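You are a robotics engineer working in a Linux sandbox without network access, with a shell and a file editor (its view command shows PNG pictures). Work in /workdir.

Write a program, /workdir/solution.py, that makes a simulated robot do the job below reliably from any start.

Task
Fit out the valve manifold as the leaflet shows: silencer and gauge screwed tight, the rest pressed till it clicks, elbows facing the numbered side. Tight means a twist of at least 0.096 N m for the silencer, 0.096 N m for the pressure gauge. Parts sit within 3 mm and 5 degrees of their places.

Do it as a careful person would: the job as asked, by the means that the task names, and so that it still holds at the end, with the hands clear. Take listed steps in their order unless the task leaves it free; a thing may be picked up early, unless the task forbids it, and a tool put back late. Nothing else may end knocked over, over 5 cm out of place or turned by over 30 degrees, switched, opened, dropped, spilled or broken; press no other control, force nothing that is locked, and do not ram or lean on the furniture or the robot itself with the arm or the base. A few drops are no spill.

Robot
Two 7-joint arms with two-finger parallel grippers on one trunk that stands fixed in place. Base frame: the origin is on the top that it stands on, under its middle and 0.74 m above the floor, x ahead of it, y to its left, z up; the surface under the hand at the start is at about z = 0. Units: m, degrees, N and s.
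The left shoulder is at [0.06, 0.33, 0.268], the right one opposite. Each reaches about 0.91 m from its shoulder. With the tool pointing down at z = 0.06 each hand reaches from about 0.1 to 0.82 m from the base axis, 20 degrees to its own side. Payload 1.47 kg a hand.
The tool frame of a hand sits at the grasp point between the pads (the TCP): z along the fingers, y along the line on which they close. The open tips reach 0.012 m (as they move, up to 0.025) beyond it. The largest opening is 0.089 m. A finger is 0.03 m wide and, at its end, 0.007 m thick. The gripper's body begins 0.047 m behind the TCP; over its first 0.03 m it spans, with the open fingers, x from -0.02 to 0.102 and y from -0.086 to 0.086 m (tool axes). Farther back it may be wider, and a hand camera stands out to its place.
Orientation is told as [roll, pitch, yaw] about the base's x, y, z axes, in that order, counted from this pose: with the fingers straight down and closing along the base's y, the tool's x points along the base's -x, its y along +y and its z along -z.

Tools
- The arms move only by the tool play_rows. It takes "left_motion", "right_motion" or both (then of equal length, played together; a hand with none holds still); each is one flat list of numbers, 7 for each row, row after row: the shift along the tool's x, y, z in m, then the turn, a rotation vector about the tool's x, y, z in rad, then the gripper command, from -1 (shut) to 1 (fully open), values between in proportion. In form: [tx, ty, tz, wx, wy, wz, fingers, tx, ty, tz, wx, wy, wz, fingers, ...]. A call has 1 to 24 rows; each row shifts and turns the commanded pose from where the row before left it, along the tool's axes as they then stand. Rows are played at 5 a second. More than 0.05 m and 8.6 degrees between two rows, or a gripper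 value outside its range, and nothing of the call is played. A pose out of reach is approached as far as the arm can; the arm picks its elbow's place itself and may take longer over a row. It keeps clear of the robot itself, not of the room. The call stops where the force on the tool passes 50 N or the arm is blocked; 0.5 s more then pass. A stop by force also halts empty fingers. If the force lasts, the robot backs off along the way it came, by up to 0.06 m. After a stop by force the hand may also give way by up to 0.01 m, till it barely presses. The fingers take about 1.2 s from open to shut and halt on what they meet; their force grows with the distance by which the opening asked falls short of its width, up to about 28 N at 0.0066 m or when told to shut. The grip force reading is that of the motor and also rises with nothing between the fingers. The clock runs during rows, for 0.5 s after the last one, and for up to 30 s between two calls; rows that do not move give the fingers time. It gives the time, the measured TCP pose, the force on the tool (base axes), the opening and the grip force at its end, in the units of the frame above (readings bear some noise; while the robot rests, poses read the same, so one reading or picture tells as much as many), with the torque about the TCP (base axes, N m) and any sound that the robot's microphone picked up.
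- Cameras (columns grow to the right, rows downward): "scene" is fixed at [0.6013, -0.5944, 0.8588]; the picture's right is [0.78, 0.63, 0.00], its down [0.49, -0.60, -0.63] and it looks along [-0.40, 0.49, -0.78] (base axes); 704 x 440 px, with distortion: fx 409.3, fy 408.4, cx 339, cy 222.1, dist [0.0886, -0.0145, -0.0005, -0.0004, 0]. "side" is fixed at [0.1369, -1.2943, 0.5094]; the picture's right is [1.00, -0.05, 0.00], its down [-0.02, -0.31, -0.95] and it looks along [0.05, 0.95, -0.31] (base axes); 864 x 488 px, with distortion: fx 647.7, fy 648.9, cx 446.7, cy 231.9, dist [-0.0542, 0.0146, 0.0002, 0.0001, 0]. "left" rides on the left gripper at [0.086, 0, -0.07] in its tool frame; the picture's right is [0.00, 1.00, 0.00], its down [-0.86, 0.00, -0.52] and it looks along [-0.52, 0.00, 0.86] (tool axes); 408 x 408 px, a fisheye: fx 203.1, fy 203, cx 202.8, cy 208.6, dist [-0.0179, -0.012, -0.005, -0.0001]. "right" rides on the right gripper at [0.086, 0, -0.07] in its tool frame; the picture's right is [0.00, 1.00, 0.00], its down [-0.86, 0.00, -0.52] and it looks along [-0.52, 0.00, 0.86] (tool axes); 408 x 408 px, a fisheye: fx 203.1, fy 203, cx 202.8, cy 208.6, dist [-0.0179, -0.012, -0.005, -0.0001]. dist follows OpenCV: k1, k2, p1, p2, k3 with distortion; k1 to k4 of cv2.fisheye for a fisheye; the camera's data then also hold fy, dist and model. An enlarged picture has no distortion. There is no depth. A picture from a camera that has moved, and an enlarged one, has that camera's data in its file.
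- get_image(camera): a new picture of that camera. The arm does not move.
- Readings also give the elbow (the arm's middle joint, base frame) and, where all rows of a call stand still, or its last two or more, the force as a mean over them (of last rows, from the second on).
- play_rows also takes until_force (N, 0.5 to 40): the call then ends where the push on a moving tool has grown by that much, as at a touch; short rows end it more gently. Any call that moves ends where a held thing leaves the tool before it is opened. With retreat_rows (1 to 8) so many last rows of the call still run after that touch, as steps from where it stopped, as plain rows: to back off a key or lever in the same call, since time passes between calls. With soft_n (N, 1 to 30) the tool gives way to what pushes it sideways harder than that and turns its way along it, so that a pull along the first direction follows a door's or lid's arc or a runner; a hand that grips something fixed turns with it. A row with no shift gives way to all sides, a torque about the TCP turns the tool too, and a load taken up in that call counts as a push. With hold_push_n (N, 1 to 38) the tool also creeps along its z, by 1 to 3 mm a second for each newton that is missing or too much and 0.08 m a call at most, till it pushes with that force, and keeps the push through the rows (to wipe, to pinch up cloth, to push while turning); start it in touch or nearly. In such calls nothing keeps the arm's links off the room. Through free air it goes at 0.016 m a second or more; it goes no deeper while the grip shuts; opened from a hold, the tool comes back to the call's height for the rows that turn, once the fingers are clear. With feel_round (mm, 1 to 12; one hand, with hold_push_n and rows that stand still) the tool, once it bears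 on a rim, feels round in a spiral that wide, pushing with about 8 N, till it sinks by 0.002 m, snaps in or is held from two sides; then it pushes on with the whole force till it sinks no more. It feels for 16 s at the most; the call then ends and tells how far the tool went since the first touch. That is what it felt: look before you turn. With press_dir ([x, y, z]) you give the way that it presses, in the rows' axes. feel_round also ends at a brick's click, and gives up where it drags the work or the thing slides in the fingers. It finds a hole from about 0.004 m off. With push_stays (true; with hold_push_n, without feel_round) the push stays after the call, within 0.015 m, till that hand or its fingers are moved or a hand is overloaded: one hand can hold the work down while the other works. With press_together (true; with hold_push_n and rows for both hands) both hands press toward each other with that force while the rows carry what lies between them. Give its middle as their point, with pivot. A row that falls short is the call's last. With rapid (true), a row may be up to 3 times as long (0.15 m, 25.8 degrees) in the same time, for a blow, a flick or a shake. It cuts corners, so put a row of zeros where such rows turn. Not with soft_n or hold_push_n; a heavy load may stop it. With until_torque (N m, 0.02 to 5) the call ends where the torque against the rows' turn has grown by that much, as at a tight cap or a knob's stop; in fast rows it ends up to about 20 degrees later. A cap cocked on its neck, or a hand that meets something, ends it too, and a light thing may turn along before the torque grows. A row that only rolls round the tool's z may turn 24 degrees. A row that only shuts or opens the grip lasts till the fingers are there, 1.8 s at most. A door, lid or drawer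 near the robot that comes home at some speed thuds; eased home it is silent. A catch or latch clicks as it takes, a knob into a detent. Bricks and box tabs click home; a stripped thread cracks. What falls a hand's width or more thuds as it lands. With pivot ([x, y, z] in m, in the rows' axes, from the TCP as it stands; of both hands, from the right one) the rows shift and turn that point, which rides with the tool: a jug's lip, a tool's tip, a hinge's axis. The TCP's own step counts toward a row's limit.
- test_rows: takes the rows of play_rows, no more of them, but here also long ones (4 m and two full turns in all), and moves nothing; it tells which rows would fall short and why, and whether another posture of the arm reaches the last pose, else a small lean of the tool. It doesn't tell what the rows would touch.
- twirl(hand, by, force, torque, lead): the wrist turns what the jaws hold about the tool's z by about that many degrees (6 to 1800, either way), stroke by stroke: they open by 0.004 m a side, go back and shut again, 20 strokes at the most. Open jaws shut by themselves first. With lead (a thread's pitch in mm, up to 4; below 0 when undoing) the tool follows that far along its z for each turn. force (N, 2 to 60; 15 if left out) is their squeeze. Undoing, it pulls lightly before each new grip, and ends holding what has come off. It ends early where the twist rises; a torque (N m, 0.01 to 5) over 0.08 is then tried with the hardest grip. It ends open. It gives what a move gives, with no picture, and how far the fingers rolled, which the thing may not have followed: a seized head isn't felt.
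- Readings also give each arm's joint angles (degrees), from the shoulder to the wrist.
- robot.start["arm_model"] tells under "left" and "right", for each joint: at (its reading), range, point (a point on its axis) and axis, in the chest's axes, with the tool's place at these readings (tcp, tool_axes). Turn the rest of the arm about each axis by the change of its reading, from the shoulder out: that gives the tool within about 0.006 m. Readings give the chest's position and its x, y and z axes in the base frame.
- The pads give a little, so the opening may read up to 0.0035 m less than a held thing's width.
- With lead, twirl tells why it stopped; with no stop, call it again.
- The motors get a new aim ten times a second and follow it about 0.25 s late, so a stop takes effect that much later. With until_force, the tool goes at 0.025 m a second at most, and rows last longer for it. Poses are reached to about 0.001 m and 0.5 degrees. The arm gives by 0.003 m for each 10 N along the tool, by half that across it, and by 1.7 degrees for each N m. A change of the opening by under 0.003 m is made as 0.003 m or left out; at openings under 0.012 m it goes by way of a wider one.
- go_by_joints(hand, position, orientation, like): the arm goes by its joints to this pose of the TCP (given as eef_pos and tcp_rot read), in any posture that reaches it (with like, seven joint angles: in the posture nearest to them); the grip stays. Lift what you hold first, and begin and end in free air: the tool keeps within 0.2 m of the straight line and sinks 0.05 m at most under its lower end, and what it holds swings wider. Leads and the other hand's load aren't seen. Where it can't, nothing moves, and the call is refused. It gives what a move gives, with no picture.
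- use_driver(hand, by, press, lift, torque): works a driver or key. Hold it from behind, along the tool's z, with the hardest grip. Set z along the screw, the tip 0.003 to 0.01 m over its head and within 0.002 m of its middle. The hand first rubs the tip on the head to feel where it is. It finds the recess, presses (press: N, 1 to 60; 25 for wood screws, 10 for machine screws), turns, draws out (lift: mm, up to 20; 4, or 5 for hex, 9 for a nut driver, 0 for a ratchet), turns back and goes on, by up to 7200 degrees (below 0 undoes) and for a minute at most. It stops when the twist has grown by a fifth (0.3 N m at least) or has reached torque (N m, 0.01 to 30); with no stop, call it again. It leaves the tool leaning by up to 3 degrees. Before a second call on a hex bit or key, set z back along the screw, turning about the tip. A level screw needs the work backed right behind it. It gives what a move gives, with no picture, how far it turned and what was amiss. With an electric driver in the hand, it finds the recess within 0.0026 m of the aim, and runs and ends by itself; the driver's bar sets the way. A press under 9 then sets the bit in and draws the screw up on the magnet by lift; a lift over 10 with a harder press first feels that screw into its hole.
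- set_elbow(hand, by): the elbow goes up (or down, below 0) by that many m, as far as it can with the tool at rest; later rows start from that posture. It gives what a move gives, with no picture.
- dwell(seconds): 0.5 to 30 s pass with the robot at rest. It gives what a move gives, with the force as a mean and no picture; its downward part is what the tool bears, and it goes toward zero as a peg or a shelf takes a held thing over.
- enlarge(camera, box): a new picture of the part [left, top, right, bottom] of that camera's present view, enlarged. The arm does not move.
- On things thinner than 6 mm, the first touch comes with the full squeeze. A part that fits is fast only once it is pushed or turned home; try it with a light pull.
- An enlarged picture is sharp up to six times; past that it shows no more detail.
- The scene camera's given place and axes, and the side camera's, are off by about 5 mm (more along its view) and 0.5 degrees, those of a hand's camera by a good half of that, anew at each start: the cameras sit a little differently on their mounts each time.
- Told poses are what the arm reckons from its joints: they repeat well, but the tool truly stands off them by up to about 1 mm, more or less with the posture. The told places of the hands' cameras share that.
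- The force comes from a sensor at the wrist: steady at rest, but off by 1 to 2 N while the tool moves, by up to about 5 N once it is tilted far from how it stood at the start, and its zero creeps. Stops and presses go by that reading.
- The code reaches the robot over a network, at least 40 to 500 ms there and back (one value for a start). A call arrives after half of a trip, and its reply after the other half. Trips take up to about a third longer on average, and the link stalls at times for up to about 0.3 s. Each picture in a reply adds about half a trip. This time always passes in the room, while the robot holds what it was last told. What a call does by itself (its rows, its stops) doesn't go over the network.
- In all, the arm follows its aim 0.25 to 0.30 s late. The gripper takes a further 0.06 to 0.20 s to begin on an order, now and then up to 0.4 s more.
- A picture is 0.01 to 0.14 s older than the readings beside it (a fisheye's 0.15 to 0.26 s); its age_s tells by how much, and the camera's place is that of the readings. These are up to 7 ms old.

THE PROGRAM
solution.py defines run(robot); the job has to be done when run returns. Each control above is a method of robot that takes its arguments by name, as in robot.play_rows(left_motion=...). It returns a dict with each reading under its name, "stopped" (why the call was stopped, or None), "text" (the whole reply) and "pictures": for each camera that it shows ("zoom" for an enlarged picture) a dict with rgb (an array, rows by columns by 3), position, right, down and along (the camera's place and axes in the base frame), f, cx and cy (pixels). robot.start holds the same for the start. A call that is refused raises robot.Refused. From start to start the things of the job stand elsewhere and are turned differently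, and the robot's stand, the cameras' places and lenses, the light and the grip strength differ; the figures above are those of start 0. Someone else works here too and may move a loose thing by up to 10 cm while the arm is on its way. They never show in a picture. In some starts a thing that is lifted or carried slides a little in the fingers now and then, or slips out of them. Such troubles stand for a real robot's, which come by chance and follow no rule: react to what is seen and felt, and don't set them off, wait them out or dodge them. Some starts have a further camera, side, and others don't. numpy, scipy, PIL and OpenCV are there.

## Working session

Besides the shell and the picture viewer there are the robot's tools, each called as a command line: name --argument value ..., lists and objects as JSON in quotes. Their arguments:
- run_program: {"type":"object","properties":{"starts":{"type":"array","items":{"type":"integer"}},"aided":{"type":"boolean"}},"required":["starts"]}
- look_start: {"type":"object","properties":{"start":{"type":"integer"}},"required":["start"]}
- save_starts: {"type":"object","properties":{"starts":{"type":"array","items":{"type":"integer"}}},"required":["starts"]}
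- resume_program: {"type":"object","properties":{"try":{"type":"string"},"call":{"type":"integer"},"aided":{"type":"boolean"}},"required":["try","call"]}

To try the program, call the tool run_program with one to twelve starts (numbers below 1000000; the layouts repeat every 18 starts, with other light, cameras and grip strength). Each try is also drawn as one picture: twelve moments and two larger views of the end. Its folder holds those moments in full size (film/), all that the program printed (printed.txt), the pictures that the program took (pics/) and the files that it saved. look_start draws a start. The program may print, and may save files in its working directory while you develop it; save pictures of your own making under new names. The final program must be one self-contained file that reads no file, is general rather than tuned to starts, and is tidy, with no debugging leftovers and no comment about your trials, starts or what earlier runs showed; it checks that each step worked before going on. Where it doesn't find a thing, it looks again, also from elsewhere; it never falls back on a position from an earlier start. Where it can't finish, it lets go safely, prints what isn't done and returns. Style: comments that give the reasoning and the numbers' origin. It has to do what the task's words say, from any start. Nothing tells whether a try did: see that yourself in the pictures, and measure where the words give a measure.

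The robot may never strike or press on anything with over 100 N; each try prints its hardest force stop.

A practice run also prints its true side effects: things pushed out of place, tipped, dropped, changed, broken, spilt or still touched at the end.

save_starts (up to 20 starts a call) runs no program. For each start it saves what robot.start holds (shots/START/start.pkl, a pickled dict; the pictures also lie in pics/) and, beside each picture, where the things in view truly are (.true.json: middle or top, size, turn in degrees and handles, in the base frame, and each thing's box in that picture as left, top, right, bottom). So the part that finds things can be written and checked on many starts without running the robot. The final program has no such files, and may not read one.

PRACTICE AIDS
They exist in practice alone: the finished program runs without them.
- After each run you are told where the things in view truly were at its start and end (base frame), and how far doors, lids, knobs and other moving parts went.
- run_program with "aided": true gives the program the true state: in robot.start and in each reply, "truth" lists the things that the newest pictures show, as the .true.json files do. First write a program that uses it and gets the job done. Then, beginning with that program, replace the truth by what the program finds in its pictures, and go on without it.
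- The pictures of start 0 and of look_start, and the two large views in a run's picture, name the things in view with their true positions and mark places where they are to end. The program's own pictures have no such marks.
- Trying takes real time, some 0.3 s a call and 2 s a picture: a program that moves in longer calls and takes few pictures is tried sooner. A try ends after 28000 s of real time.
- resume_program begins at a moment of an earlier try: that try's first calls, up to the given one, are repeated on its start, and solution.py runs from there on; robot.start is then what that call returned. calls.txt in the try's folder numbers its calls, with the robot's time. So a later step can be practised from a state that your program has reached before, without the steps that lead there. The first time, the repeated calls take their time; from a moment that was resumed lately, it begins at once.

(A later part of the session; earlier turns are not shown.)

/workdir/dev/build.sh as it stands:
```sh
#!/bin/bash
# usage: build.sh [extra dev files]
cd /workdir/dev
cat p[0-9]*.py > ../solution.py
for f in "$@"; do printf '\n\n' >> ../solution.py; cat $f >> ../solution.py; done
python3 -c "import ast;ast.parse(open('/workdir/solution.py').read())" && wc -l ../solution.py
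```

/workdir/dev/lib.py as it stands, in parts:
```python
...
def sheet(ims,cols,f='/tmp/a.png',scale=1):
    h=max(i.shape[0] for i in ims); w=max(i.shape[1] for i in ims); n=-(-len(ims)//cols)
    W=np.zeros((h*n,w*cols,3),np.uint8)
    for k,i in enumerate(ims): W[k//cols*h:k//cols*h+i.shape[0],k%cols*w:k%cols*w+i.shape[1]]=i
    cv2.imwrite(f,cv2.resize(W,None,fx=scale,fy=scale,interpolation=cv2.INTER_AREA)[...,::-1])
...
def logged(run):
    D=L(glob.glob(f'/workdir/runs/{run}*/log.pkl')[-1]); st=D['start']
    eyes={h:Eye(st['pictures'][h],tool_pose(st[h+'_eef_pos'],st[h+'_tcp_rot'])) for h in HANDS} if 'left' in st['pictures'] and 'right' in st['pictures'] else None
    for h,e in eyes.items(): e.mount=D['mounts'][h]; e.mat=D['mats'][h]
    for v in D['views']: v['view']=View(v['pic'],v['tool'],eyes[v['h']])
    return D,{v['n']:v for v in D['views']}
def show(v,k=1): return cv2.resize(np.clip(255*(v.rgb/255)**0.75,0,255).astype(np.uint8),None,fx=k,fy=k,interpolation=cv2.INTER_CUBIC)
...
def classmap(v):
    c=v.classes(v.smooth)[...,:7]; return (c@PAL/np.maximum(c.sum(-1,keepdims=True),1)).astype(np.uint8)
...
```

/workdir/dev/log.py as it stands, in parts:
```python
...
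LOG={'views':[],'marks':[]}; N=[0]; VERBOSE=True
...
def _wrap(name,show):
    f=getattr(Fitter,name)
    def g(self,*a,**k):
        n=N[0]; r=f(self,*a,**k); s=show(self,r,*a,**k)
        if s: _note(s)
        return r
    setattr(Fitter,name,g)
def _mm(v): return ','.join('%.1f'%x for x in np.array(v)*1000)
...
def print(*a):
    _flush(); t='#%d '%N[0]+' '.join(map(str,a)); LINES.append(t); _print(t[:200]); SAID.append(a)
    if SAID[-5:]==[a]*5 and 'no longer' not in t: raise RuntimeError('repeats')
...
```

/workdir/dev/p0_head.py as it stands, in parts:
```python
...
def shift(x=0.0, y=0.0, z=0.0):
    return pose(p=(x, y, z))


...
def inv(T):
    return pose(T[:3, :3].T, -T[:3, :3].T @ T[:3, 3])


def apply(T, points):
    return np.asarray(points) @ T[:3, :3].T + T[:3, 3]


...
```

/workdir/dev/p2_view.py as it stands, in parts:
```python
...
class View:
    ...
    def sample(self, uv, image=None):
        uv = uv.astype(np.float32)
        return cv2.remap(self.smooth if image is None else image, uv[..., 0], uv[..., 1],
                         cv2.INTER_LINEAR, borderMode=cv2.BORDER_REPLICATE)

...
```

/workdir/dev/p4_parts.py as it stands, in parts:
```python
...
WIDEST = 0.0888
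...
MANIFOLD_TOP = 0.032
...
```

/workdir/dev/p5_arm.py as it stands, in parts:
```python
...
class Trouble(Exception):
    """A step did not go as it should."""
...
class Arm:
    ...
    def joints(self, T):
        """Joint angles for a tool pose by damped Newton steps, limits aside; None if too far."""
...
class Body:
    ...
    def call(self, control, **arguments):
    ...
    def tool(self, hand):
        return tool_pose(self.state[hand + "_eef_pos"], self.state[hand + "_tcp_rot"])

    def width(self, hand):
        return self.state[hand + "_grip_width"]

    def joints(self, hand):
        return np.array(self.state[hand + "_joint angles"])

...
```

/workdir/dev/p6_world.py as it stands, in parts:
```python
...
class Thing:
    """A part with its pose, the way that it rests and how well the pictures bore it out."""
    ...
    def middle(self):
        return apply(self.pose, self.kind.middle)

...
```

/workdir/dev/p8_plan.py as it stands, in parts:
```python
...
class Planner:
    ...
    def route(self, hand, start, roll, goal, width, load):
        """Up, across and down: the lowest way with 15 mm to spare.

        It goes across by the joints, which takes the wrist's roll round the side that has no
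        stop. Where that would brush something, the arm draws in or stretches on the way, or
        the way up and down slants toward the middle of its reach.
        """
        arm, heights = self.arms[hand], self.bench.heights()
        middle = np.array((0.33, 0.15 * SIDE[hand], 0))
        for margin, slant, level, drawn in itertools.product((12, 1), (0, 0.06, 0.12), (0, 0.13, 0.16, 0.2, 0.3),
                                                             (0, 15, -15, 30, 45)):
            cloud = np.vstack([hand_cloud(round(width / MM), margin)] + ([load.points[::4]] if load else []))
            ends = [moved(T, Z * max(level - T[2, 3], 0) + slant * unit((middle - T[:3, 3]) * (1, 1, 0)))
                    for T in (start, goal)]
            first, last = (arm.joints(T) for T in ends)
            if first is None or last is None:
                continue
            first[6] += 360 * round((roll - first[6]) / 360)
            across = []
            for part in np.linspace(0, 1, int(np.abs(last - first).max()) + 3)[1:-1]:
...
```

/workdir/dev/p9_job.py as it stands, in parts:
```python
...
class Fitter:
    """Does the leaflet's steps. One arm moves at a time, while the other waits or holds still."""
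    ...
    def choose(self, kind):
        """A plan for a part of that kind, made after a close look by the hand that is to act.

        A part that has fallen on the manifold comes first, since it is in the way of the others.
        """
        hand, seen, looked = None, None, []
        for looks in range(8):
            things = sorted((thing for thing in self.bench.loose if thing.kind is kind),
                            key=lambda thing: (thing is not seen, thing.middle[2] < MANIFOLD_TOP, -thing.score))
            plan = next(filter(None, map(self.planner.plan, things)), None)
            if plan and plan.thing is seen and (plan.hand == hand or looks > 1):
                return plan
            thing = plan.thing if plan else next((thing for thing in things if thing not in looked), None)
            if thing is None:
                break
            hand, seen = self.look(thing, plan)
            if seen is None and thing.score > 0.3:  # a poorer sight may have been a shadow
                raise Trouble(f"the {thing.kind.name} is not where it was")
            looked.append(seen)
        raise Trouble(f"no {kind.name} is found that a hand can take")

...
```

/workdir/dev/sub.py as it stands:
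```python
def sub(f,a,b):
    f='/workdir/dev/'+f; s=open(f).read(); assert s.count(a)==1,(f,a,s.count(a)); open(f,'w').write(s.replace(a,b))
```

```bash
cd /workdir/dev; cat t_lk.py; python3 - <<'E'
exec(open('lib.py').read())
ims=[]
for r,a,b in (('033_start95',452,505),('033_start96',358,405)):
    D,V=logged(r)
    for n,v in V.items():
        if a<n<b and v['who']=='look':
            print(r,n,v['h'],v['tool'][:3,3].round(3),[(k,T[:3,3].round(3),round(s,2)) for k,T,d,s in v['loose'] if 'pla' in k]); ims+=[show(v['view']),classmap(v['view'])]
sheet(ims,6,scale=0.6)
E
```

```text
exec(open('/workdir/dev/t_find.py').read().split("if __name__")[0])
import re,multiprocessing as mp
def rk(t): return [i for i,r in enumerate(t.kind.rests) if np.allclose(r,t.down)][0]
def one(f):
    run=f.split('/')[-2]; D,V=logged(run); out=[]; B=None; n=0; sc=[]
    for k,v in enumerate(D['views'][:-1]):
        if v['who']!='look': continue
        if B is None: B=bench_of(D,v)
        B.fitted=[Thing(KIND[a],T) for a,T in v['fitted']]; B.loose=[Thing(KIND[a],T,d,s) for a,T,d,s in v['loose']]
        ch=Chart(v['view'],WIDEST); c=ch.ground(np.array(ch.seen.shape)/2)
        if not B.loose: continue
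        th=min(B.loose,key=lambda t:np.linalg.norm(v['view'].pixels(t.middle[None])[0]-v['view'].rgb.shape[0]/2))
        B.loose=[t for t in B.loose if t is not th and not ch.shows(t)]; find_parts(ch,B); n+=1
        new=[t for t in B.loose if t.kind is th.kind and ch.shows(t)]
        t=min(new,key=lambda t:np.linalg.norm(t.middle-th.middle),default=None)
        if t: sc.append(t.score)
        if t is None or rk(t)!=rk(th) or t.score<0.35 or (angle(inv(t.pose)@th.pose)>25 and not(t.kind.round and abs(t.down[2])==1)): out.append('#%d %s r%d %.2f -> %s'%(v['n'],th.kind.name,rk(th),th.score,t and 'r%d %.2f %.0fmm %.0fd'%(rk(t),t.score,1000*np.linalg.norm(t.middle-th.middle),angle(inv(t.pose)@th.pose))))
    return '%s %d looks: %s'%(run,n,'; '.join(out))
if __name__=='__main__':
    with mp.Pool(2) as p:
        for r in p.imap(one,[f for pat in sys.argv[1:] for f in sorted(glob.glob('/workdir/runs/%s*/log.pkl'%pat))]): print(r,flush=True)
033_start95 457 left [0.318 0.053 0.134] [('blanking plate', array([ 0.23 ,  0.418, -0.   ]), np.float64(0.58)), ('blanking plate', array([0.318, 0.062, 0.042]), np.float64(0.3))]
033_start95 460 left [0.318 0.053 0.131] [('blanking plate', array([ 0.23 ,  0.418, -0.   ]), np.float64(0.58))]
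033_start95 462 left [0.318 0.053 0.131] [('blanking plate', array([ 0.23 ,  0.418, -0.   ]), np.float64(0.58))]
033_start95 491 left [0.318 0.051 0.133] [('blanking plate', array([0.23 , 0.418, 0.   ]), np.float64(0.64)), ('blanking plate', array([0.32 , 0.061, 0.042]), np.float64(0.27))]
033_start95 495 left [0.321 0.053 0.133] [('blanking plate', array([0.23 , 0.418, 0.   ]), np.float64(0.64))]
033_start95 498 left [0.319 0.052 0.132] [('blanking plate', array([0.23 , 0.418, 0.   ]), np.float64(0.64))]
033_start95 504 right [0.238 0.318 0.109] [('blanking plate', array([0.23 , 0.418, 0.   ]), np.float64(0.64))]
033_start96 360 right [0.324 0.001 0.132] [('blanking plate', array([0.324, 0.009, 0.042]), np.float64(0.33)), ('blanking plate', array([0.43 , 0.302, 0.   ]), np.float64(0.52))]
033_start96 362 right [ 0.325 -0.001  0.132] [('blanking plate', array([0.43 , 0.302, 0.   ]), np.float64(0.52))]
033_start96 364 right [ 0.324 -0.     0.132] [('blanking plate', array([0.43 , 0.302, 0.   ]), np.float64(0.52))]
033_start96 395 right [ 0.318 -0.046  0.133] [('blanking plate', array([ 0.317, -0.037,  0.042]), np.float64(0.27)), ('blanking plate', array([ 0.429,  0.304, -0.   ]), np.float64(0.45))]
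033_start96 397 right [ 0.232 -0.098  0.192] [('blanking plate', array([ 0.429,  0.304, -0.   ]), np.float64(0.45))]
033_start96 400 right [ 0.317 -0.046  0.133] [('blanking plate', array([ 0.429,  0.304, -0.   ]), np.float64(0.45))]
033_start96 404 left [0.43  0.303 0.1  ] [('blanking plate', array([ 0.429,  0.304, -0.   ]), np.float64(0.45))]
```

View /tmp/a.png

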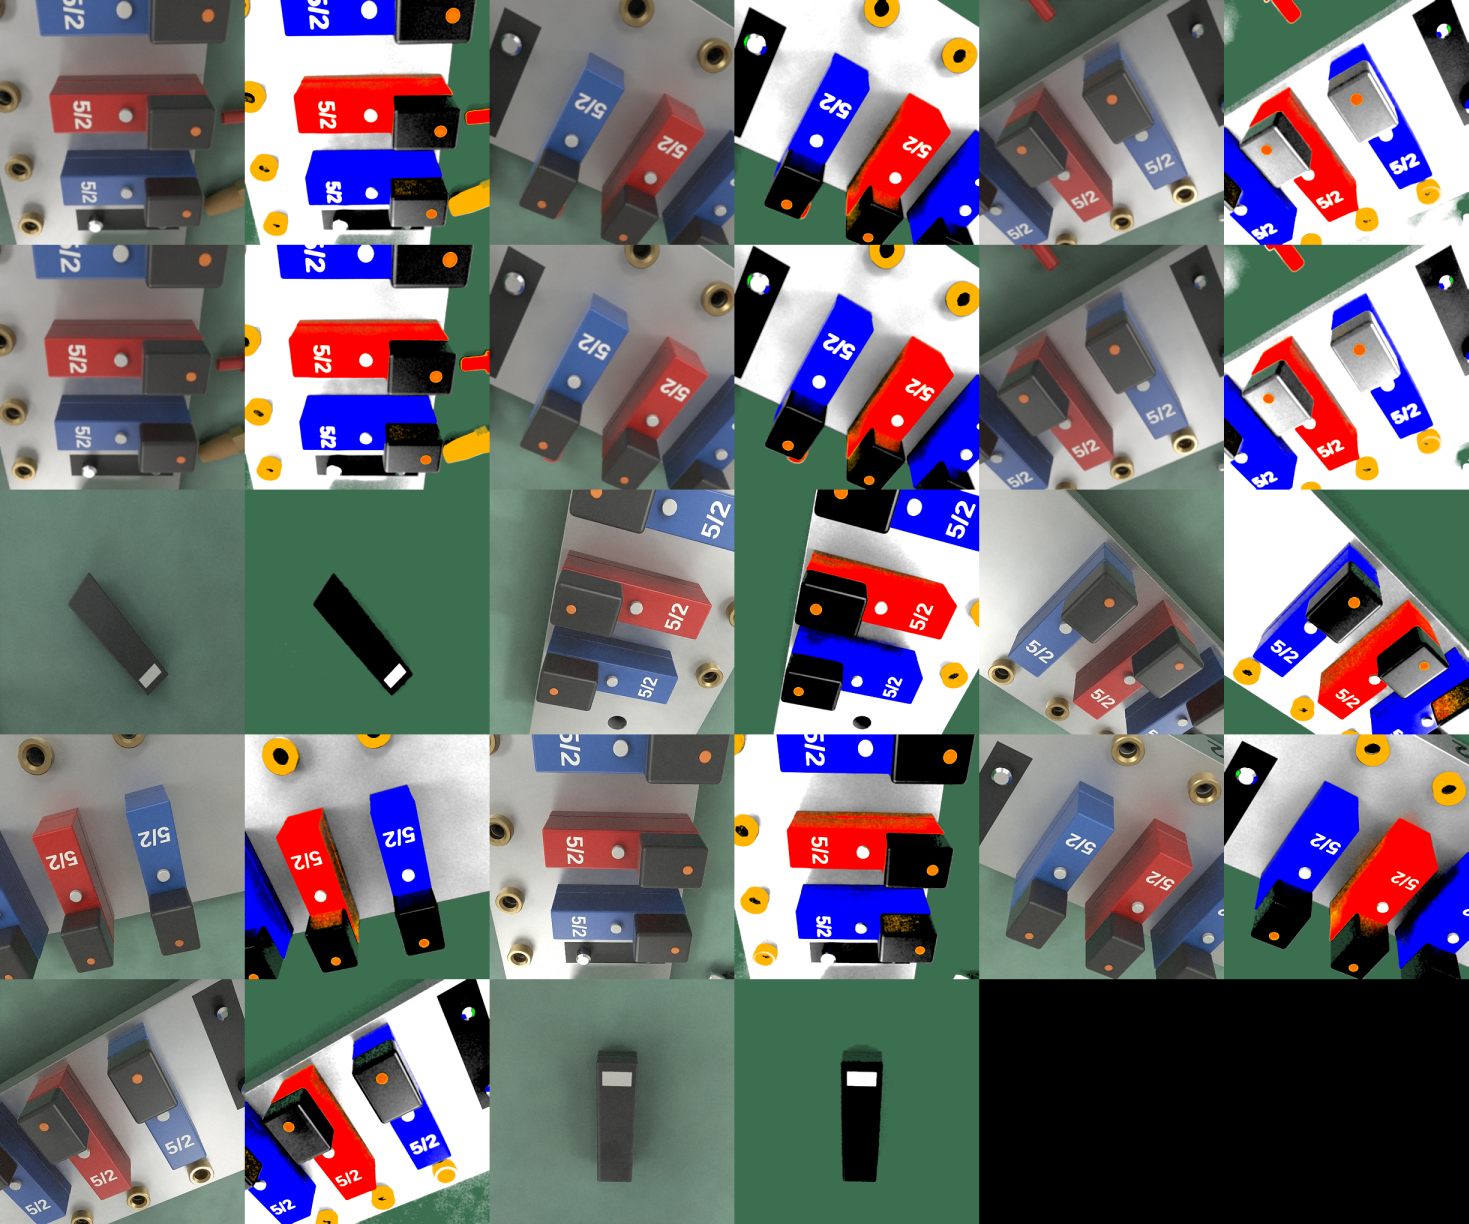

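```bash
cd /workdir/dev; python3 - <<'E'
from sub import sub
sub('p9_job.py','''            if seen is None and thing.score > 0.3:  # a poorer sight may have been a shadow
''','''            # A poor sight may have been a shadow, and so may one between the valves.
            if seen is None and thing.score > 0.3 and thing.middle[2] < MANIFOLD_TOP:
''')
sub('p8_plan.py','''        for margin, slant, level, drawn in itertools.product((12, 1), (0, 0.06, 0.12), (0, 0.13, 0.16, 0.2, 0.3),
                                                             (0, 15, -15, 30, 45)):
''','''        # Drawing in by 15 degrees is a longer way round than rising by 60 mm.
        ways = sorted(itertools.product((0.1, 0.13, 0.16, 0.2, 0.3), (0, 15, -15, 30, 45)),
                      key=lambda way: way[0] + abs(way[1]) / 250)
        for margin, slant, (level, drawn) in itertools.product((12, 1), (0, 0.06, 0.12), [(0, 0)] + ways):
''')
E
cat > drop.py <<'E'
import random
RNG=random.Random(); DROPPED={}; PLAN={}
_travel=Fitter.travel; _set_in=Fitter.set_in; _step=Fitter.step
ARM=[False]
def set_in(self,hand):
    k=len(self.bench.fitted)
    if not PLAN:
        RNG.seed(int(abs(LOG['start']['left_eef_pos'][0])*1e4)+int(self.body.state['t']*10)); PLAN.update({i:1 for i in RNG.sample(range(5),2)+RNG.sample(range(5,9),2)+[9,RNG.choice((10,11))]})
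    ARM[0]=k in PLAN and k not in DROPPED
    try: return _set_in(self,hand)
    finally: ARM[0]=False
def travel(self,hand,T,within):
    if not(ARM[0] and self.load[hand]): return _travel(self,hand,T,within)
    body=self.body
    path=self.planner.route(hand,body.tool(hand),body.joints(hand)[6],T,body.width(hand),self.load[hand])
    P=np.abs(apply(inv(self.bench.manifold),np.array([(p@self.load[hand].pose)[:3,3] for p in path])))
    over=np.nonzero((P[:,0]<0.07)&(P[:,1]<0.18))[0]
    if not len(over): return _travel(self,hand,T,within)
    j=max(int(RNG.choice(list(over)))-1,0); DROPPED[len(self.bench.fitted)]=1; ARM[0]=False
    rows=body.rows(hand,path)[:j+4]; rows+=[[0]*6+[0]]*(j+4-len(rows))
    g=float(np.clip(2*(body.width(hand)+0.012)/WIDEST-1,-1,1))
    for r in rows[j:]: r[6]=g
    first=len(rows)%24
    for part in [rows[:first]]+[rows[i:i+24] for i in range(first,len(rows),24)]:
        if part: body.call('play_rows',**{hand+'_motion':sum(part,[])})
    name=self.load[hand].kind.name; self.load[hand]=None; body.asked[hand]=body.width(hand)
    raise Trouble('DROP %s at %s'%(name,_mm(apply(inv(self.bench.manifold),path[min(j+2,len(path)-1)][:3,3]))))
FAILS={}
def step(self,kind):
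    k=len(self.bench.fitted)
    try: return _step(self,kind)
    except Trouble as t:
        if 'no longer' not in str(t) and 'DROP' not in str(t): FAILS[k]=FAILS.get(k,0)+1
        if FAILS.get(k,0)>=3:
            print('GIVEN UP',kind.name,t); self.bench.fitted.append(Thing(kind,shift(2,2,0)))
        raise Trouble(str(t))
Fitter.set_in=set_in; Fitter.travel=travel; Fitter.step=step
_wrap('survey',lambda s,r:'ON: '+' '.join('%s%.1f@%s'%(t.kind.name[:3],t.score,_mm(apply(inv(s.bench.manifold),t.middle))) for t in s.bench.loose if t.middle[2]>0.026))
_print=lambda t: None
E
./build.sh log.py drop.py
```

```text
1796 ../solution.py
```

run_program --starts '[93,94,99,100,107,102,97,104]' --aided true

```text
start 93: the program ran to its end; ended at 2787 s after 1009 calls; force stops 0; side effects: none; picture: runs/034_start93/film.png
truly, at the start (base frame, m): solenoid valve middle [0.281, 0.38, 0.01], turned -40.0 degrees; solenoid valve middle [0.428, 0.268, 0.01], turned -174.0 degrees; solenoid valve middle [0.422, 0.047, 0.01], turned 174.0 degrees; blanking plate middle [0.309, 0.242, 0.009], turned -163.0 degrees; solenoid valve middle [0.161, 0.158, 0.01], turned -138.0 degrees; elbow fitting middle [0.529, -0.316, 0.007], turned -150.0 degrees; elbow fitting middle [0.459, -0.365, 0.007], turned -80.0 degrees; elbow fitting middle [0.163, -0.14, 0.007], turned 119.0 degrees; elbow fitting middle [0.463, -0.253, 0.007], turned 66.0 degrees; port stopper middle [0.466, -0.11, 0.007], turned -133.0 degrees; pressure gauge middle [0.383, -0.225, 0.02], turned -82.0 degrees; silencer middle [0.459, -0.028, 0.008], turned -68.0 degrees; leaflet middle [0.627, 0.023, 0.133], turned -85.0 degrees
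truly, at the end (base frame, m): solenoid valve middle [0.32, -0.02, 0.055], turned -90.0 degrees; solenoid valve middle [0.32, 0.025, 0.055], turned -90.0 degrees; solenoid valve middle [0.32, 0.07, 0.055], turned -90.0 degrees; blanking plate middle [0.32, -0.065, 0.041], turned -90.0 degrees; solenoid valve middle [0.526, 0.002, 0.021], turned -177.0 degrees; elbow fitting middle [0.248, -0.02, 0.044], turned -90.0 degrees; elbow fitting middle [0.025, -0.037, 0.007], turned -89.0 degrees; elbow fitting middle [0.247, 0.07, 0.044], turned -90.0 degrees; elbow fitting middle [0.247, 0.025, 0.044], turned -90.0 degrees; port stopper middle [0.255, -0.065, 0.04], turned 152.0 degrees; pressure gauge middle [0.3, 0.128, 0.044], turned 18.0 degrees; silencer middle [0.3, -0.168, 0.046], turned 128.0 degrees; undrilled tube middle [0.39, 1.0, 0.03], turned -90.0 degrees; undrilled tube middle [0.45, 1.0, 0.03], turned -90.0 degrees

start 94: the program ran to its end; ended at 3540 s after 1146 calls; force stops 0; side effects: none; picture: runs/034_start94/film.png
truly, at the start (base frame, m): solenoid valve middle [0.41, 0.163, 0.01], turned 150.0 degrees; solenoid valve middle [0.427, -0.029, 0.01], turned -26.0 degrees; solenoid valve middle [0.148, 0.19, 0.01], turned -126.0 degrees; blanking plate middle [0.324, 0.102, 0.009], turned -124.0 degrees; solenoid valve middle [0.195, -0.119, 0.01], turned -113.0 degrees; elbow fitting middle [0.429, -0.618, 0.007], turned -163.0 degrees; elbow fitting middle [0.44, -0.389, 0.007], turned -138.0 degrees; elbow fitting middle [0.153, -0.527, 0.007], turned -96.0 degrees; elbow fitting middle [0.188, -0.377, 0.007], turned -48.0 degrees; port stopper middle [0.429, -0.188, 0.007], turned 17.0 degrees; pressure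 gauge middle [0.397, -0.313, 0.02], turned 119.0 degrees; silencer middle [0.19, -0.567, 0.008], turned -103.0 degrees; leaflet middle [0.616, -0.241, 0.133], turned -101.0 degrees
truly, at the end (base frame, m): solenoid valve middle [0.32, -0.17, 0.055], turned -90.0 degrees; solenoid valve middle [0.32, -0.125, 0.055], turned -89.0 degrees; solenoid valve middle [0.32, -0.08, 0.056], turned -90.0 degrees; blanking plate middle [0.32, -0.215, 0.042], turned -89.0 degrees; solenoid valve middle [0.32, -0.26, 0.055], turned -90.0 degrees; elbow fitting middle [0.247, -0.08, 0.044], turned -90.0 degrees; elbow fitting middle [0.275, -0.219, 0.046], turned 156.0 degrees; elbow fitting middle [0.247, -0.17, 0.044], turned -90.0 degrees; elbow fitting middle [0.248, -0.125, 0.044], turned -89.0 degrees; port stopper middle [0.405, -0.197, 0.007], turned 122.0 degrees; pressure gauge middle [0.3, -0.022, 0.044], turned 113.0 degrees; silencer middle [0.3, -0.318, 0.046], turned 122.0 degrees; undrilled tube middle [0.39, 0.85, 0.03], turned -90.0 degrees; undrilled tube middle [0.45, 0.85, 0.03], turned -90.0 degrees

start 99: the program ran to its end; ended at 3662 s after 1269 calls; force stops 0; side effects: none; picture: runs/034_start99/film.png
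truly, at the start (base frame, m): solenoid valve middle [0.366, 0.327, 0.01], turned 122.0 degrees; solenoid valve middle [0.466, 0.22, 0.01], turned 2.0 degrees; solenoid valve middle [0.459, 0.398, 0.01], turned -105.0 degrees; blanking plate middle [0.32, 0.458, 0.009], turned -111.0 degrees; solenoid valve middle [0.421, 0.058, 0.01], turned 79.0 degrees; elbow fitting middle [0.43, -0.031, 0.007], turned 129.0 degrees; elbow fitting middle [0.188, -0.085, 0.007], turned -2.0 degrees; elbow fitting middle [0.456, -0.126, 0.007], turned 79.0 degrees; elbow fitting middle [0.314, -0.181, 0.007], turned -100.0 degrees; port stopper middle [0.293, -0.451, 0.007], turned 33.0 degrees; pressure gauge middle [0.428, -0.399, 0.02], turned -88.0 degrees; silencer middle [0.386, -0.172, 0.008], turned -133.0 degrees; leaflet middle [0.646, -0.065, 0.133], turned -99.0 degrees; bench bin middle [0.725, 0.54, 0.03], turned -87.0 degrees
truly, at the end (base frame, m): solenoid valve middle [0.32, 0.119, 0.055], turned -90.0 degrees; solenoid valve middle [0.32, 0.075, 0.055], turned -90.0 degrees; solenoid valve middle [0.413, 0.063, 0.025], turned -69.0 degrees; blanking plate middle [0.32, -0.015, 0.041], turned -90.0 degrees; solenoid valve middle [0.402, 0.077, 0.01], turned -37.0 degrees; elbow fitting middle [0.403, 0.016, 0.007], turned -158.0 degrees; elbow fitting middle [0.247, 0.12, 0.044], turned -90.0 degrees; elbow fitting middle [0.472, -0.214, 0.007], turned 81.0 degrees; pressure gauge middle [0.3, 0.178, 0.044], turned -111.0 degrees; silencer middle [0.3, -0.118, 0.046], turned -173.0 degrees; undrilled tube middle [0.39, 1.05, 0.03], turned -90.0 degrees; undrilled tube middle [0.45, 1.05, 0.03], turned -90.0 degrees

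start 100: the program ran to its end; ended at 2869 s after 1038 calls; force stops 0; side effects: none; picture: runs/034_start100/film.png
truly, at the start (base frame, m): solenoid valve middle [0.464, 0.15, 0.01], turned 113.0 degrees; solenoid valve middle [0.451, 0.339, 0.01], turned -136.0 degrees; solenoid valve middle [0.305, 0.511, 0.01], turned 165.0 degrees; blanking plate middle [0.152, 0.522, 0.009], turned -52.0 degrees; solenoid valve middle [0.428, 0.443, 0.01], turned 95.0 degrees; elbow fitting middle [0.494, -0.263, 0.007], turned 86.0 degrees; elbow fitting middle [0.374, -0.397, 0.007], turned 79.0 degrees; elbow fitting middle [0.13, -0.242, 0.007], turned -179.0 degrees; elbow fitting middle [0.461, -0.06, 0.007], turned 82.0 degrees; port stopper middle [0.131, -0.091, 0.007], turned 179.0 degrees; pressure gauge middle [0.416, -0.231, 0.02], turned 93.0 degrees; silencer middle [0.214, 0.023, 0.008], turned 41.0 degrees; leaflet middle [0.669, 0.17, 0.133], turned -90.0 degrees; supply carton middle [0.725, -0.38, 0.05], turned -94.0 degrees
truly, at the end (base frame, m): solenoid valve middle [0.32, 0.22, 0.055], turned -90.0 degrees; solenoid valve middle [0.32, 0.175, 0.055], turned -90.0 degrees; solenoid valve middle [0.32, 0.13, 0.055], turned -90.0 degrees; blanking plate middle [0.32, 0.085, 0.041], turned -90.0 degrees; solenoid valve middle [0.32, 0.041, 0.055], turned -90.0 degrees; elbow fitting middle [0.247, 0.13, 0.044], turned -90.0 degrees; elbow fitting middle [0.247, 0.22, 0.044], turned -90.0 degrees; elbow fitting middle [0.247, 0.175, 0.044], turned -89.0 degrees; elbow fitting middle [0.247, 0.04, 0.044], turned -90.0 degrees; port stopper middle [0.255, 0.085, 0.04], turned 101.0 degrees; pressure gauge middle [0.3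, 0.278, 0.044], turned -117.0 degrees; silencer middle [0.3, -0.018, 0.046], turned 4.0 degrees; arbor flange middle [0.37, -0.985, 0.006], turned -90.0 degrees; arbor middle [0.37, -1.09, 0.099], turned -78.0 degrees

start 107: the program ran to its end; ended at 3618 s after 1235 calls; force stops 0; side effects: none; picture: runs/034_start107/film.png
truly, at the start (base frame, m): solenoid valve middle [0.138, 0.723, 0.01], turned 141.0 degrees; solenoid valve middle [0.121, 0.452, 0.01], turned 30.0 degrees; solenoid valve middle [0.336, 0.563, 0.01], turned -119.0 degrees; blanking plate middle [0.23, 0.575, 0.009], turned -155.0 degrees; solenoid valve middle [0.317, 0.439, 0.01], turned 7.0 degrees; elbow fitting middle [0.061, -0.1, 0.007], turned 46.0 degrees; elbow fitting middle [0.067, -0.192, 0.007], turned -176.0 degrees; elbow fitting middle [0.155, 0.155, 0.007], turned -154.0 degrees; elbow fitting middle [0.357, 0.196, 0.007], turned 104.0 degrees; port stopper middle [0.092, 0.026, 0.007], turned 129.0 degrees; pressure gauge middle [0.262, -0.036, 0.016], turned 0.0 degrees; silencer middle [0.343, 0.112, 0.008], turned 40.0 degrees; leaflet middle [0.597, 0.176, 0.133], turned -107.0 degrees; bench bin middle [0.675, 0.69, 0.03], turned -87.0 degrees
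truly, at the end (base frame, m): solenoid valve middle [0.27, 0.18, 0.055], turned -90.0 degrees; solenoid valve middle [0.27, 0.225, 0.055], turned -90.0 degrees; solenoid valve middle [0.27, 0.27, 0.055], turned -90.0 degrees; blanking plate middle [0.27, 0.135, 0.041], turned -90.0 degrees; solenoid valve middle [0.27, 0.09, 0.055], turned -91.0 degrees; elbow fitting middle [0.198, 0.225, 0.044], turned -89.0 degrees; elbow fitting middle [0.197, 0.18, 0.044], turned -90.0 degrees; elbow fitting middle [0.23, 0.156, 0.046], turned -103.0 degrees; elbow fitting middle [0.197, 0.27, 0.044], turned -90.0 degrees; port stopper middle [0.08, 0.025, 0.007], turned -120.0 degrees; pressure gauge middle [0.25, 0.328, 0.044], turned 15.0 degrees; silencer middle [0.25, 0.032, 0.046], turned 124.0 degrees; arbor flange middle [0.32, -0.935, 0.006], turned -90.0 degrees; arbor middle [0.32, -1.04, 0.099], turned -78.0 degrees; arbor flange middle [0.21, -1.04, 0.006], turned -90.0 degrees; bench bin middle [0.675, 0.69, 0.03], turned -87.0 degrees

start 102: the program ran to its end; ended at 2569 s after 906 calls; force stops 0; side effects: none; picture: runs/034_start102/film.png
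truly, at the start (base frame, m): solenoid valve middle [0.406, 0.44, 0.01], turned 108.0 degrees; solenoid valve middle [0.113, 0.433, 0.01], turned -154.0 degrees; solenoid valve middle [0.383, 0.126, 0.01], turned -132.0 degrees; blanking plate middle [0.304, 0.437, 0.009], turned 41.0 degrees; solenoid valve middle [0.356, 0.61, 0.01], turned -43.0 degrees; elbow fitting middle [0.087, -0.192, 0.007], turned 48.0 degrees; elbow fitting middle [0.114, -0.058, 0.007], turned -36.0 degrees; elbow fitting middle [0.169, -0.344, 0.007], turned -130.0 degrees; elbow fitting middle [0.134, 0.036, 0.007], turned 68.0 degrees; port stopper middle [0.435, -0.28, 0.007], turned -85.0 degrees; pressure gauge middle [0.388, 0.031, 0.02], turned 154.0 degrees; silencer middle [0.4, -0.076, 0.008], turned -88.0 degrees; leaflet middle [0.567, 0.041, 0.133], turned -91.0 degrees
truly, at the end (base frame, m): solenoid valve middle [0.27, 0.18, 0.055], turned -90.0 degrees; solenoid valve middle [0.27, 0.225, 0.055], turned -90.0 degrees; solenoid valve middle [0.27, 0.27, 0.055], turned -90.0 degrees; blanking plate middle [0.27, 0.135, 0.041], turned -90.0 degrees; solenoid valve middle [0.27, 0.09, 0.055], turned -90.0 degrees; elbow fitting middle [0.197, 0.18, 0.044], turned -90.0 degrees; elbow fitting middle [0.198, 0.225, 0.044], turned -90.0 degrees; elbow fitting middle [0.273, 0.207, 0.046], turned -103.0 degrees; elbow fitting middle [0.197, 0.27, 0.044], turned -90.0 degrees; port stopper middle [0.205, 0.135, 0.04], turned 148.0 degrees; pressure gauge middle [0.25, 0.328, 0.044], turned 141.0 degrees; silencer middle [0.25, 0.032, 0.046], turned -176.0 degrees; arbor flange middle [0.32, -0.935, 0.006], turned -90.0 degrees; arbor middle [0.32, -1.04, 0.099], turned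 -78.0 degrees; bench bin middle [0.675, -0.69, 0.03], turned -87.0 degrees; bench bin middle [0.675, 0.69, 0.03], turned -87.0 degrees

start 97: the program ran to its end; ended at 2923 s after 1138 calls; force stops 0; side effects: island silencer is still touched; picture: runs/034_start97/film.png
truly, at the start (base frame, m): solenoid valve middle [0.482, 0.311, 0.01], turned 123.0 degrees; solenoid valve middle [0.324, 0.255, 0.01], turned -57.0 degrees; solenoid valve middle [0.448, 0.084, 0.01], turned 50.0 degrees; blanking plate middle [0.4, 0.445, 0.009], turned -146.0 degrees; solenoid valve middle [0.105, 0.218, 0.01], turned -152.0 degrees; elbow fitting middle [0.183, -0.519, 0.007], turned -86.0 degrees; elbow fitting middle [0.346, -0.276, 0.01], turned -97.0 degrees; elbow fitting middle [0.482, -0.589, 0.007], turned 38.0 degrees; elbow fitting middle [0.517, -0.353, 0.007], turned -72.0 degrees; port stopper middle [0.148, -0.239, 0.007], turned 105.0 degrees; pressure gauge middle [0.215, -0.393, 0.02], turned -105.0 degrees; silencer middle [0.438, -0.193, 0.008], turned -46.0 degrees; leaflet middle [0.638, 0.028, 0.133], turned -96.0 degrees
truly, at the end (base frame, m): solenoid valve middle [0.32, -0.07, 0.055], turned -89.0 degrees; solenoid valve middle [0.32, -0.025, 0.055], turned -90.0 degrees; solenoid valve middle [0.32, 0.02, 0.055], turned -89.0 degrees; blanking plate middle [0.32, -0.115, 0.041], turned -90.0 degrees; solenoid valve middle [0.32, -0.16, 0.055], turned -90.0 degrees; elbow fitting middle [0.247, 0.02, 0.044], turned -90.0 degrees; elbow fitting middle [0.351, 0.27, 0.02], turned 113.0 degrees; elbow fitting middle [0.248, -0.025, 0.044], turned -90.0 degrees; elbow fitting middle [0.248, -0.07, 0.044],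 turned -90.0 degrees; port stopper middle [0.255, -0.115, 0.04], turned -146.0 degrees; pressure gauge middle [0.215, -0.393, 0.02], turned -105.0 degrees; silencer middle [0.42, 0.267, 0.092], turned 180.0 degrees; leaflet middle [0.638, 0.028, 0.133], turned -96.0 degrees; bench bin middle [0.725, 0.44, 0.03], turned -87.0 degrees; supply carton middle [0.725, -0.58, 0.05], turned -94.0 degrees

start 104: the program ran to its end; ended at 3019 s after 1046 calls; force stops 1, the hardest at 50 N; side effects: none; picture: runs/034_start104/film.png
truly, at the start (base frame, m): solenoid valve middle [0.289, 0.441, 0.01], turned -103.0 degrees; solenoid valve middle [0.356, 0.13, 0.01], turned -56.0 degrees; solenoid valve middle [0.408, 0.525, 0.01], turned -120.0 degrees; blanking plate middle [0.193, 0.317, 0.009], turned -2.0 degrees; solenoid valve middle [0.117, 0.553, 0.01], turned -162.0 degrees; elbow fitting middle [0.159, 0.057, 0.007], turned 103.0 degrees; elbow fitting middle [0.253, -0.126, 0.009], turned -106.0 degrees; elbow fitting middle [0.156, -0.289, 0.007], turned 9.0 degrees; elbow fitting middle [0.465, -0.064, 0.007], turned 176.0 degrees; port stopper middle [0.309, -0.427, 0.007], turned -105.0 degrees; pressure gauge middle [0.33, 0.02, 0.02], turned -73.0 degrees; silencer middle [0.36, -0.244, 0.008], turned -111.0 degrees; leaflet middle [0.565, 0.216, 0.133], turned -80.0 degrees; supply carton middle [0.675, -0.43, 0.05], turned -94.0 degrees
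truly, at the end (base frame, m): solenoid valve middle [0.27, 0.08, 0.055], turned -89.0 degrees; solenoid valve middle [0.27, 0.125, 0.055], turned -90.0 degrees; solenoid valve middle [0.27, 0.17, 0.055], turned -90.0 degrees; blanking plate middle [0.27, 0.035, 0.041], turned -90.0 degrees; solenoid valve middle [0.27, -0.01, 0.055], turned -90.0 degrees; elbow fitting middle [0.197, -0.01, 0.044], turned -90.0 degrees; elbow fitting middle [0.198, 0.17, 0.044], turned -89.0 degrees; elbow fitting middle [0.198, 0.08, 0.044], turned -89.0 degrees; elbow fitting middle [0.197, 0.125, 0.044], turned -90.0 degrees; port stopper middle [0.205, 0.035, 0.04], turned 147.0 degrees; pressure gauge middle [0.25, 0.228, 0.044], turned -69.0 degrees; silencer middle [0.25, -0.068, 0.046], turned -175.0 degrees; arbor flange middle [0.32, -1.035, 0.006], turned -90.0 degrees; bench bin middle [0.675, -0.79, 0.03], turned -87.0 degrees
```

```bash
cd /workdir; cat > dev/dt.py <<'E'
import sys,glob,re
for f in sorted(glob.glob('/workdir/runs/%s*/trace.txt'%sys.argv[1])):
    print('==',f.split('/')[3]); on=False
    for l in open(f):
        l=l.strip()
        if 'DROP' in l: on=True
        if on:
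            l=re.sub(r'SURVEY.*?ON:','ON:',l); l=re.sub(r'pass .*? (ok|$)',r'..\1',l); l=re.sub(r'held .*? ok','..ok',l); l=re.sub(r'\[#\d+ row.*?\)\]','',l)
            print(l[:int(sys.argv[2]) if len(sys.argv)>2 else 200])
            if 'ok ' in l or 'GIVEN' in l: on=False
E
python3 dev/dt.py 034 190
```

```text
== 034_start100
#90 red valve at station 2: DROP red valve at 71.4,-30.7,64.7
#122 ON:  #126 look l red 399.0,128.2,22.9 0.54 w20.0/20.0 ..ok l t=360
#218 green valve at station 5: DROP green valve at 13.0,-93.0,63.3
#247 ON: gre0.6@42.4,-88.7,10.5 sto0.3@33.6,61.6,7.9 #251 look l gre 341.1,44.3,42.1 0.45 w72.4/72.0 pass 0.46 -0.8,0.4,6.5 3d [#274 the held thing left the tool]
#454 elbow in port 2: DROP elbow at 23.7,-52.0,128.5
#478 ON: elb0.2@16.4,-55.5,7.6 elb0.2@28.4,-30.5,7.6 sto0.4@33.1,61.7,7.9 sto0.2@2.4,70.7,7.9 elb0.2@45.0,82.9,7.6 elb0.2@37.3,33.6,7.6 #484 look l elb 130.8,-237.3,7.0 0.49 w41.9/42.0 ASIDE
#600 elbow in port 5: DROP elbow at 5.7,-107.6,128.5
#623 ON: elb0.2@37.2,-30.1,7.6 elb0.2@10.9,-55.4,7.6 sto0.4@29.1,60.4,7.9 elb0.3@37.6,70.8,7.6 elb0.6@31.5,-127.0,7.6 elb0.1@37.8,23.5,7.6 #628 look l elb 331.6,2.9,39.1 0.41 w41.9/42.0 ASID
#711 stopper in port 4: DROP stopper at -45.0,-45.0,98.5
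#739 ON: sto0.3@17.0,63.9,7.9 sto0.6@-29.8,-86.1,7.9 #747 look l sto 269.0,45.6,39.4 0.59 w34.4/35.2 ASIDE #764 look l sto 159.9,100.5,7.4 0.76 w7.6/8.0 ..ok r t=2078
#929 gauge in the left-hand hole: DROP gauge at 42.0,93.1,128.5
#960 ON:  #965 look r gau 266.2,356.0,19.7 0.34 w39.2/39.6 ASIDE #981 look r gau 161.6,202.3,19.7 0.35 w39.2/40.0 ..ok l t=2858
== 034_start102
#108 red valve at station 2: DROP red valve at 8.0,45.0,68.5
#133 ON: red0.5@21.8,35.2,10.5 elb0.2@42.8,77.7,7.5 #137 look l red 271.5,202.6,54.7 0.59 w20.0/20.0 ..ok l t=414
#225 green valve at station 5: DROP green valve at 8.0,-90.0,62.7
#249 ON: gre0.5@24.5,-96.1,23.5 sto0.4@39.5,53.1,7.9 bla0.3@21.1,23.6,10.5 elb0.3@10.3,74.6,7.5 elb0.4@34.7,77.3,7.5 #253 look l gre 271.3,78.8,55.0 0.22 w20.0/20.0 held 0.81 -0.8,-0.3,1.6 8
#391 elbow in port 1: DROP elbow at 0.1,35.0,128.5
#416 ON: elb0.2@43.4,-19.4,7.5 elb0.5@48.8,12.7,7.5 elb0.2@14.0,29.1,7.5 elb0.3@10.2,73.0,7.5 elb0.3@49.3,78.6,7.5 #421 look l elb 133.5,35.6,7.1 0.43 w8.0/8.0 ..ok r t=1160
#705 stopper in port 4: DROP stopper at -43.7,-51.1,98.5
#735 ON: sto0.8@-14.7,-310.5,-2.1 sto0.2@37.1,56.5,7.9 sto0.4@27.1,33.8,7.9 #737 look r sto 235.2,-129.5,29.4 0.62 w8.0/8.0 ..ok l t=2112
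#836 gauge in the left-hand hole: DROP gauge at 9.9,157.2,170.8
#859 ON:  #863 look l gau 292.3,411.0,19.8 0.42 w39.6/40.0 ..ok r t=2552
== 034_start104
#56 blue valve at station 1: DROP blue valve at 19.1,80.0,62.7
#82 ON:  #86 look l blu 407.1,525.3,9.6 0.75 w72.0/72.0 ..ok r t=346
#235 blue valve at station 3: DROP blue valve at 8.0,-0.0,63.1
#259 ON: blu0.5@6.0,-2.0,23.6 sil0.2@357.2,588.5,0.3 elb0.2@39.9,84.0,7.6 #263 look l blu 242.9,82.4,50.0 0.18
#471 elbow in port 1: DROP elbow at -42.9,86.0,128.6
#497 ON: elb0.4@39.1,-14.1,7.6 elb0.2@27.4,-56.7,7.6 sto0.2@27.4,57.5,8.0 elb0.2@39.5,6.0,7.6 elb0.2@38.7,82.9,7.6 #501 look l elb 129.9,98.0,7.0 0.53 w28.8/28.8 ASIDE #517 look l elb 379.0,
#638 elbow in port 2: DROP elbow at -49.0,45.0,72.1
#663 ON: elb0.3@43.7,-15.3,7.6 elb0.3@49.3,23.8,7.6 elb0.2@42.9,86.8,7.6 elb0.2@59.8,-76.6,7.6 #665 look r elb 465.1,-64.8,7.0 0.48 w8.0/8.0 ..ok l t=1929
#820 stopper in port 4: DROP stopper at -45.0,-45.0,71.4
#844 ON: sto0.8@-61.6,-20.5,8.0 #848 look l sto 187.4,60.3,39.4 0.44 w8.0/7.8 ASIDE #865 look l sto 380.4,100.0,7.4 0.72 w8.0/8.0 ..ok r t=2526
#925 silencer in the right-hand hole: DROP silencer at -0.0,-148.0,64.9
#952 ON: sil0.9@-3.5,-130.9,10.3 sil0.2@358.9,589.4,0.3 #955 look r sil 245.1,-50.8,41.7 0.75 w19.5/18.5 ..ok l t=2794
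== 034_start107
#110 red valve at station 2: DROP red valve at 47.1,4.1,98.3
#136 ON: elb0.2@42.8,73.3,7.3 #140 look l red 344.0,236.0,10.0 0.32 SHOVE to 359.6,293.9,10.0 #154 look l elb None #156 look l red 354.1,280.1,10.0 0.16
#316 blanking plate at station 4: DROP blanking plate at 6.0,-45.0,60.3
#339 ON: bla0.7@7.6,-29.3,9.3 bla0.5@24.4,25.1,9.3 bla0.3@49.7,80.4,10.3 elb0.3@-4.9,76.4,7.3 #343 look l bla 256.0,146.1,41.1 0.34 w73.2/72.0 ASIDE #362 look l bla 384.8,196.6,10.1 0.51 w72
#499 elbow in port 1: DROP elbow at 48.7,6.3,128.3
#528 ON: elb0.2@35.2,-17.7,7.3 elb0.2@25.0,31.7,7.3 elb0.5@8.6,75.2,7.3 elb0.3@2.8,12.6,7.3 elb0.2@41.8,75.8,7.3 #533 look l elb 357.1,160.4,7.0 0.43 w8.0/8.0 ..ok r t=1518
#669 elbow in port 3: DROP elbow at -49.0,0.0,99.7
#698 ON: elb0.3@1.6,-19.2,7.3 elb0.1@41.7,-17.5,7.4 elb0.2@46.5,102.5,7.3 elb0.3@26.6,19.1,7.3 elb0.5@12.3,78.7,7.3 elb0.3@47.7,86.2,7.3 #708 look l elb None #711 look l elb 69.2,-192.4,7.0 
#1082 silencer in the right-hand hole: DROP silencer at -0.0,-148.0,97.1
#1106 ON: sil0.9@41.1,-122.8,10.0 gau0.2@-4.5,-28.1,20.0 #1111 look l sil 289.7,59.4,41.6 0.74 w44.4/43.8 ASIDE #1123 look l sil 379.8,161.3,9.6 0.63 w19.6/18.5 ..ok r t=3328
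== 034_start93
#57 blue valve at station 1: DROP blue valve at 44.9,40.3,64.0
#86 ON:  #88 look r blu 416.5,-46.7,9.6 0.74 w72.0/72.0 ..ok l t=304
#264 green valve at station 5: DROP green valve at 8.0,-90.0,98.4
#287 ON: sto0.2@28.5,53.3,7.7 bla0.3@19.1,19.1,10.4 #292 look l gre 382.3,173.2,10.1 0.58 w73.6/72.1 ASIDE #307 look l gre 441.5,182.1,9.7 0.70 w72.0/72.0 [#315 the held thing left the tool]
#510 elbow in port 2: DROP elbow at -49.0,45.0,71.0
#533 ON: elb0.4@26.1,32.4,7.4 elb0.3@26.3,66.3,7.4 elb0.2@45.0,17.5,7.4 elb0.2@46.2,87.0,7.4 sto0.5@26.5,44.3,17.3 elb0.4@13.7,-33.8,7.4 #535 look r elb 68.6,-40.3,7.0 0.54 [#540 the held th
#755 stopper in port 4: DROP stopper at 21.2,-89.6,73.2
#778 ON:  #780 look r sto 415.4,-94.8,7.4 0.74 w8.0/8.0 ..ok l t=2185
#876 gauge in the left-hand hole: DROP gauge at -0.0,148.0,128.3
#901 ON:  #905 look l gau 405.4,148.0,16.2 0.60 w39.7/39.6 ASIDE [#914 the held thing left the tool]
== 034_start94
#140 blue valve at station 3: DROP blue valve at 61.9,119.4,128.3
#165 ON:  #168 look r blu 493.2,-68.9,9.6 0.70 w72.0/72.0 ..ok l t=518
#293 green valve at station 5: DROP green valve at 22.8,-59.6,98.4
#321 ON: gre0.6@75.8,-49.9,4.4 elb0.1@47.5,3.3,7.4 #324 look r gre 374.7,-218.6,35.9 0.51
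#535 elbow in port 3: DROP elbow at 45.2,105.2,128.3
#562 ON: elb0.2@39.5,-61.6,7.4 sto0.3@20.4,36.6,7.8 elb0.1@54.4,7.9,7.4 elb0.1@18.0,-60.9,7.4 elb0.1@36.4,-21.0,7.4 #564 look r elb 153.2,-527.0,7.0 0.57 w42.1/42.0 ASIDE #577 look r elb 460
#640 elbow in port 5: DROP elbow at -49.0,-90.0,100.0
#665 ON: elb0.4@-17.3,-43.1,7.4 elb0.3@42.7,-19.0,7.4 elb0.2@46.6,6.6,7.4 elb0.2@27.4,-57.4,7.4 #667 look r elb 278.8,-215.3,39.1 0.19
#1000 silencer in the right-hand hole: DROP silencer at -0.0,-148.0,128.4
#1025 ON: sil0.5@-48.2,-103.9,10.1 gau0.1@-28.4,-50.8,20.2 gau0.1@225.0,-243.9,16.6 #1030 look l sil 251.3,-282.0,41.6 0.89 w43.9/43.8 ASIDE #1044 look l sil 160.4,-200.7,9.7 0.65 w19.5/18.5
== 034_start97
#277 green valve at station 5: DROP green valve at 41.9,22.2,98.4
#301 ON: bla0.4@20.4,22.5,10.4 elb0.3@15.4,72.0,7.4 #305 look l gre 517.5,51.4,9.7 0.31 w72.0/72.2 ASIDE #320 look l gre 459.7,59.8,9.7 0.66 w72.0/72.0 ..ok r t=817
#369 blanking plate at station 4: DROP blanking plate at 6.0,-45.0,98.4
#393 ON: bla0.3@24.6,20.7,10.4 sto0.5@40.8,48.8,7.8 elb0.2@41.5,-69.3,7.4 bla0.3@26.2,68.7,10.4 #399 look r bla None #402 look r bla 446.6,-35.5,10.1 0.45
#627 elbow in port 1: DROP elbow at -10.6,132.2,72.5
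#650 ON: elb0.6@23.5,75.6,7.4 sto0.2@33.3,45.1,7.8 elb0.3@13.3,10.5,7.4 elb0.1@35.3,-67.8,7.4 elb0.3@11.9,-23.4,7.4 elb0.3@40.7,17.3,7.4 #653 look r elb 183.6,-518.4,7.0 0.57 w28.8/28.8 ASID
#759 elbow in port 3: DROP elbow at -49.0,-0.0,128.4
#783 ON: sto0.4@41.0,49.3,7.8 elb0.2@42.1,-72.7,7.4 elb0.4@19.0,57.2,7.4 elb0.3@17.0,11.0,7.4 elb0.3@10.9,-23.0,7.4 elb0.5@40.1,79.4,7.4 elb0.3@39.9,33.7,7.4 #785 look r elb 194.0,-61.1,7.0 
#1004 stopper in port 4: DROP stopper at -47.1,15.7,98.4
#1038 ON: sto0.8@-26.9,-8.3,7.8 sto0.1@36.3,45.5,7.8 #1041 look r sto 268.7,-77.0,39.4 0.15 w34.0/35.2 ASIDE #1056 look r sto 168.6,-81.6,7.4 0.76 #1063 look l sto 168.4,-82.4,7.4 0.67 w8.0/
== 034_start99
#54 blue valve at station 1: DROP blue valve at 61.0,39.5,64.1
#78 ON:  #82 look l blu 381.3,62.1,18.1 0.36 #85 look l blu 366.7,327.0,9.6 0.71 w72.0/72.0 ..ok r t=377
#519 elbow in port 2: DROP elbow at 2.2,14.3,98.4
#543 ON: elb0.2@41.3,111.1,7.5 sto0.4@43.1,42.9,7.8 #553 look l elb None #557 look r elb 426.3,28.5,7.0 0.41
#968 stopper in port 4: DROP stopper at -45.0,-45.0,72.3
#994 ON: sto0.4@36.2,47.4,7.8 #999 look l sto 134.6,23.1,7.4 0.69 w14.1/14.8 ASIDE #1018 look r sto 142.2,120.3,7.4 0.78 w8.1/8.0 ..ok l t=3003
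#1177 gauge in the left-hand hole: DROP gauge at -0.0,148.0,97.2
#1201 ON: gau0.5@-6.6,148.7,16.7 #1208 look l gau 294.6,178.9,48.2 0.19 w40.5/39.6 ASIDE #1222 look l gau 301.1,310.4,19.7 0.38 w39.6/40.0 ..ok r t=3647
```

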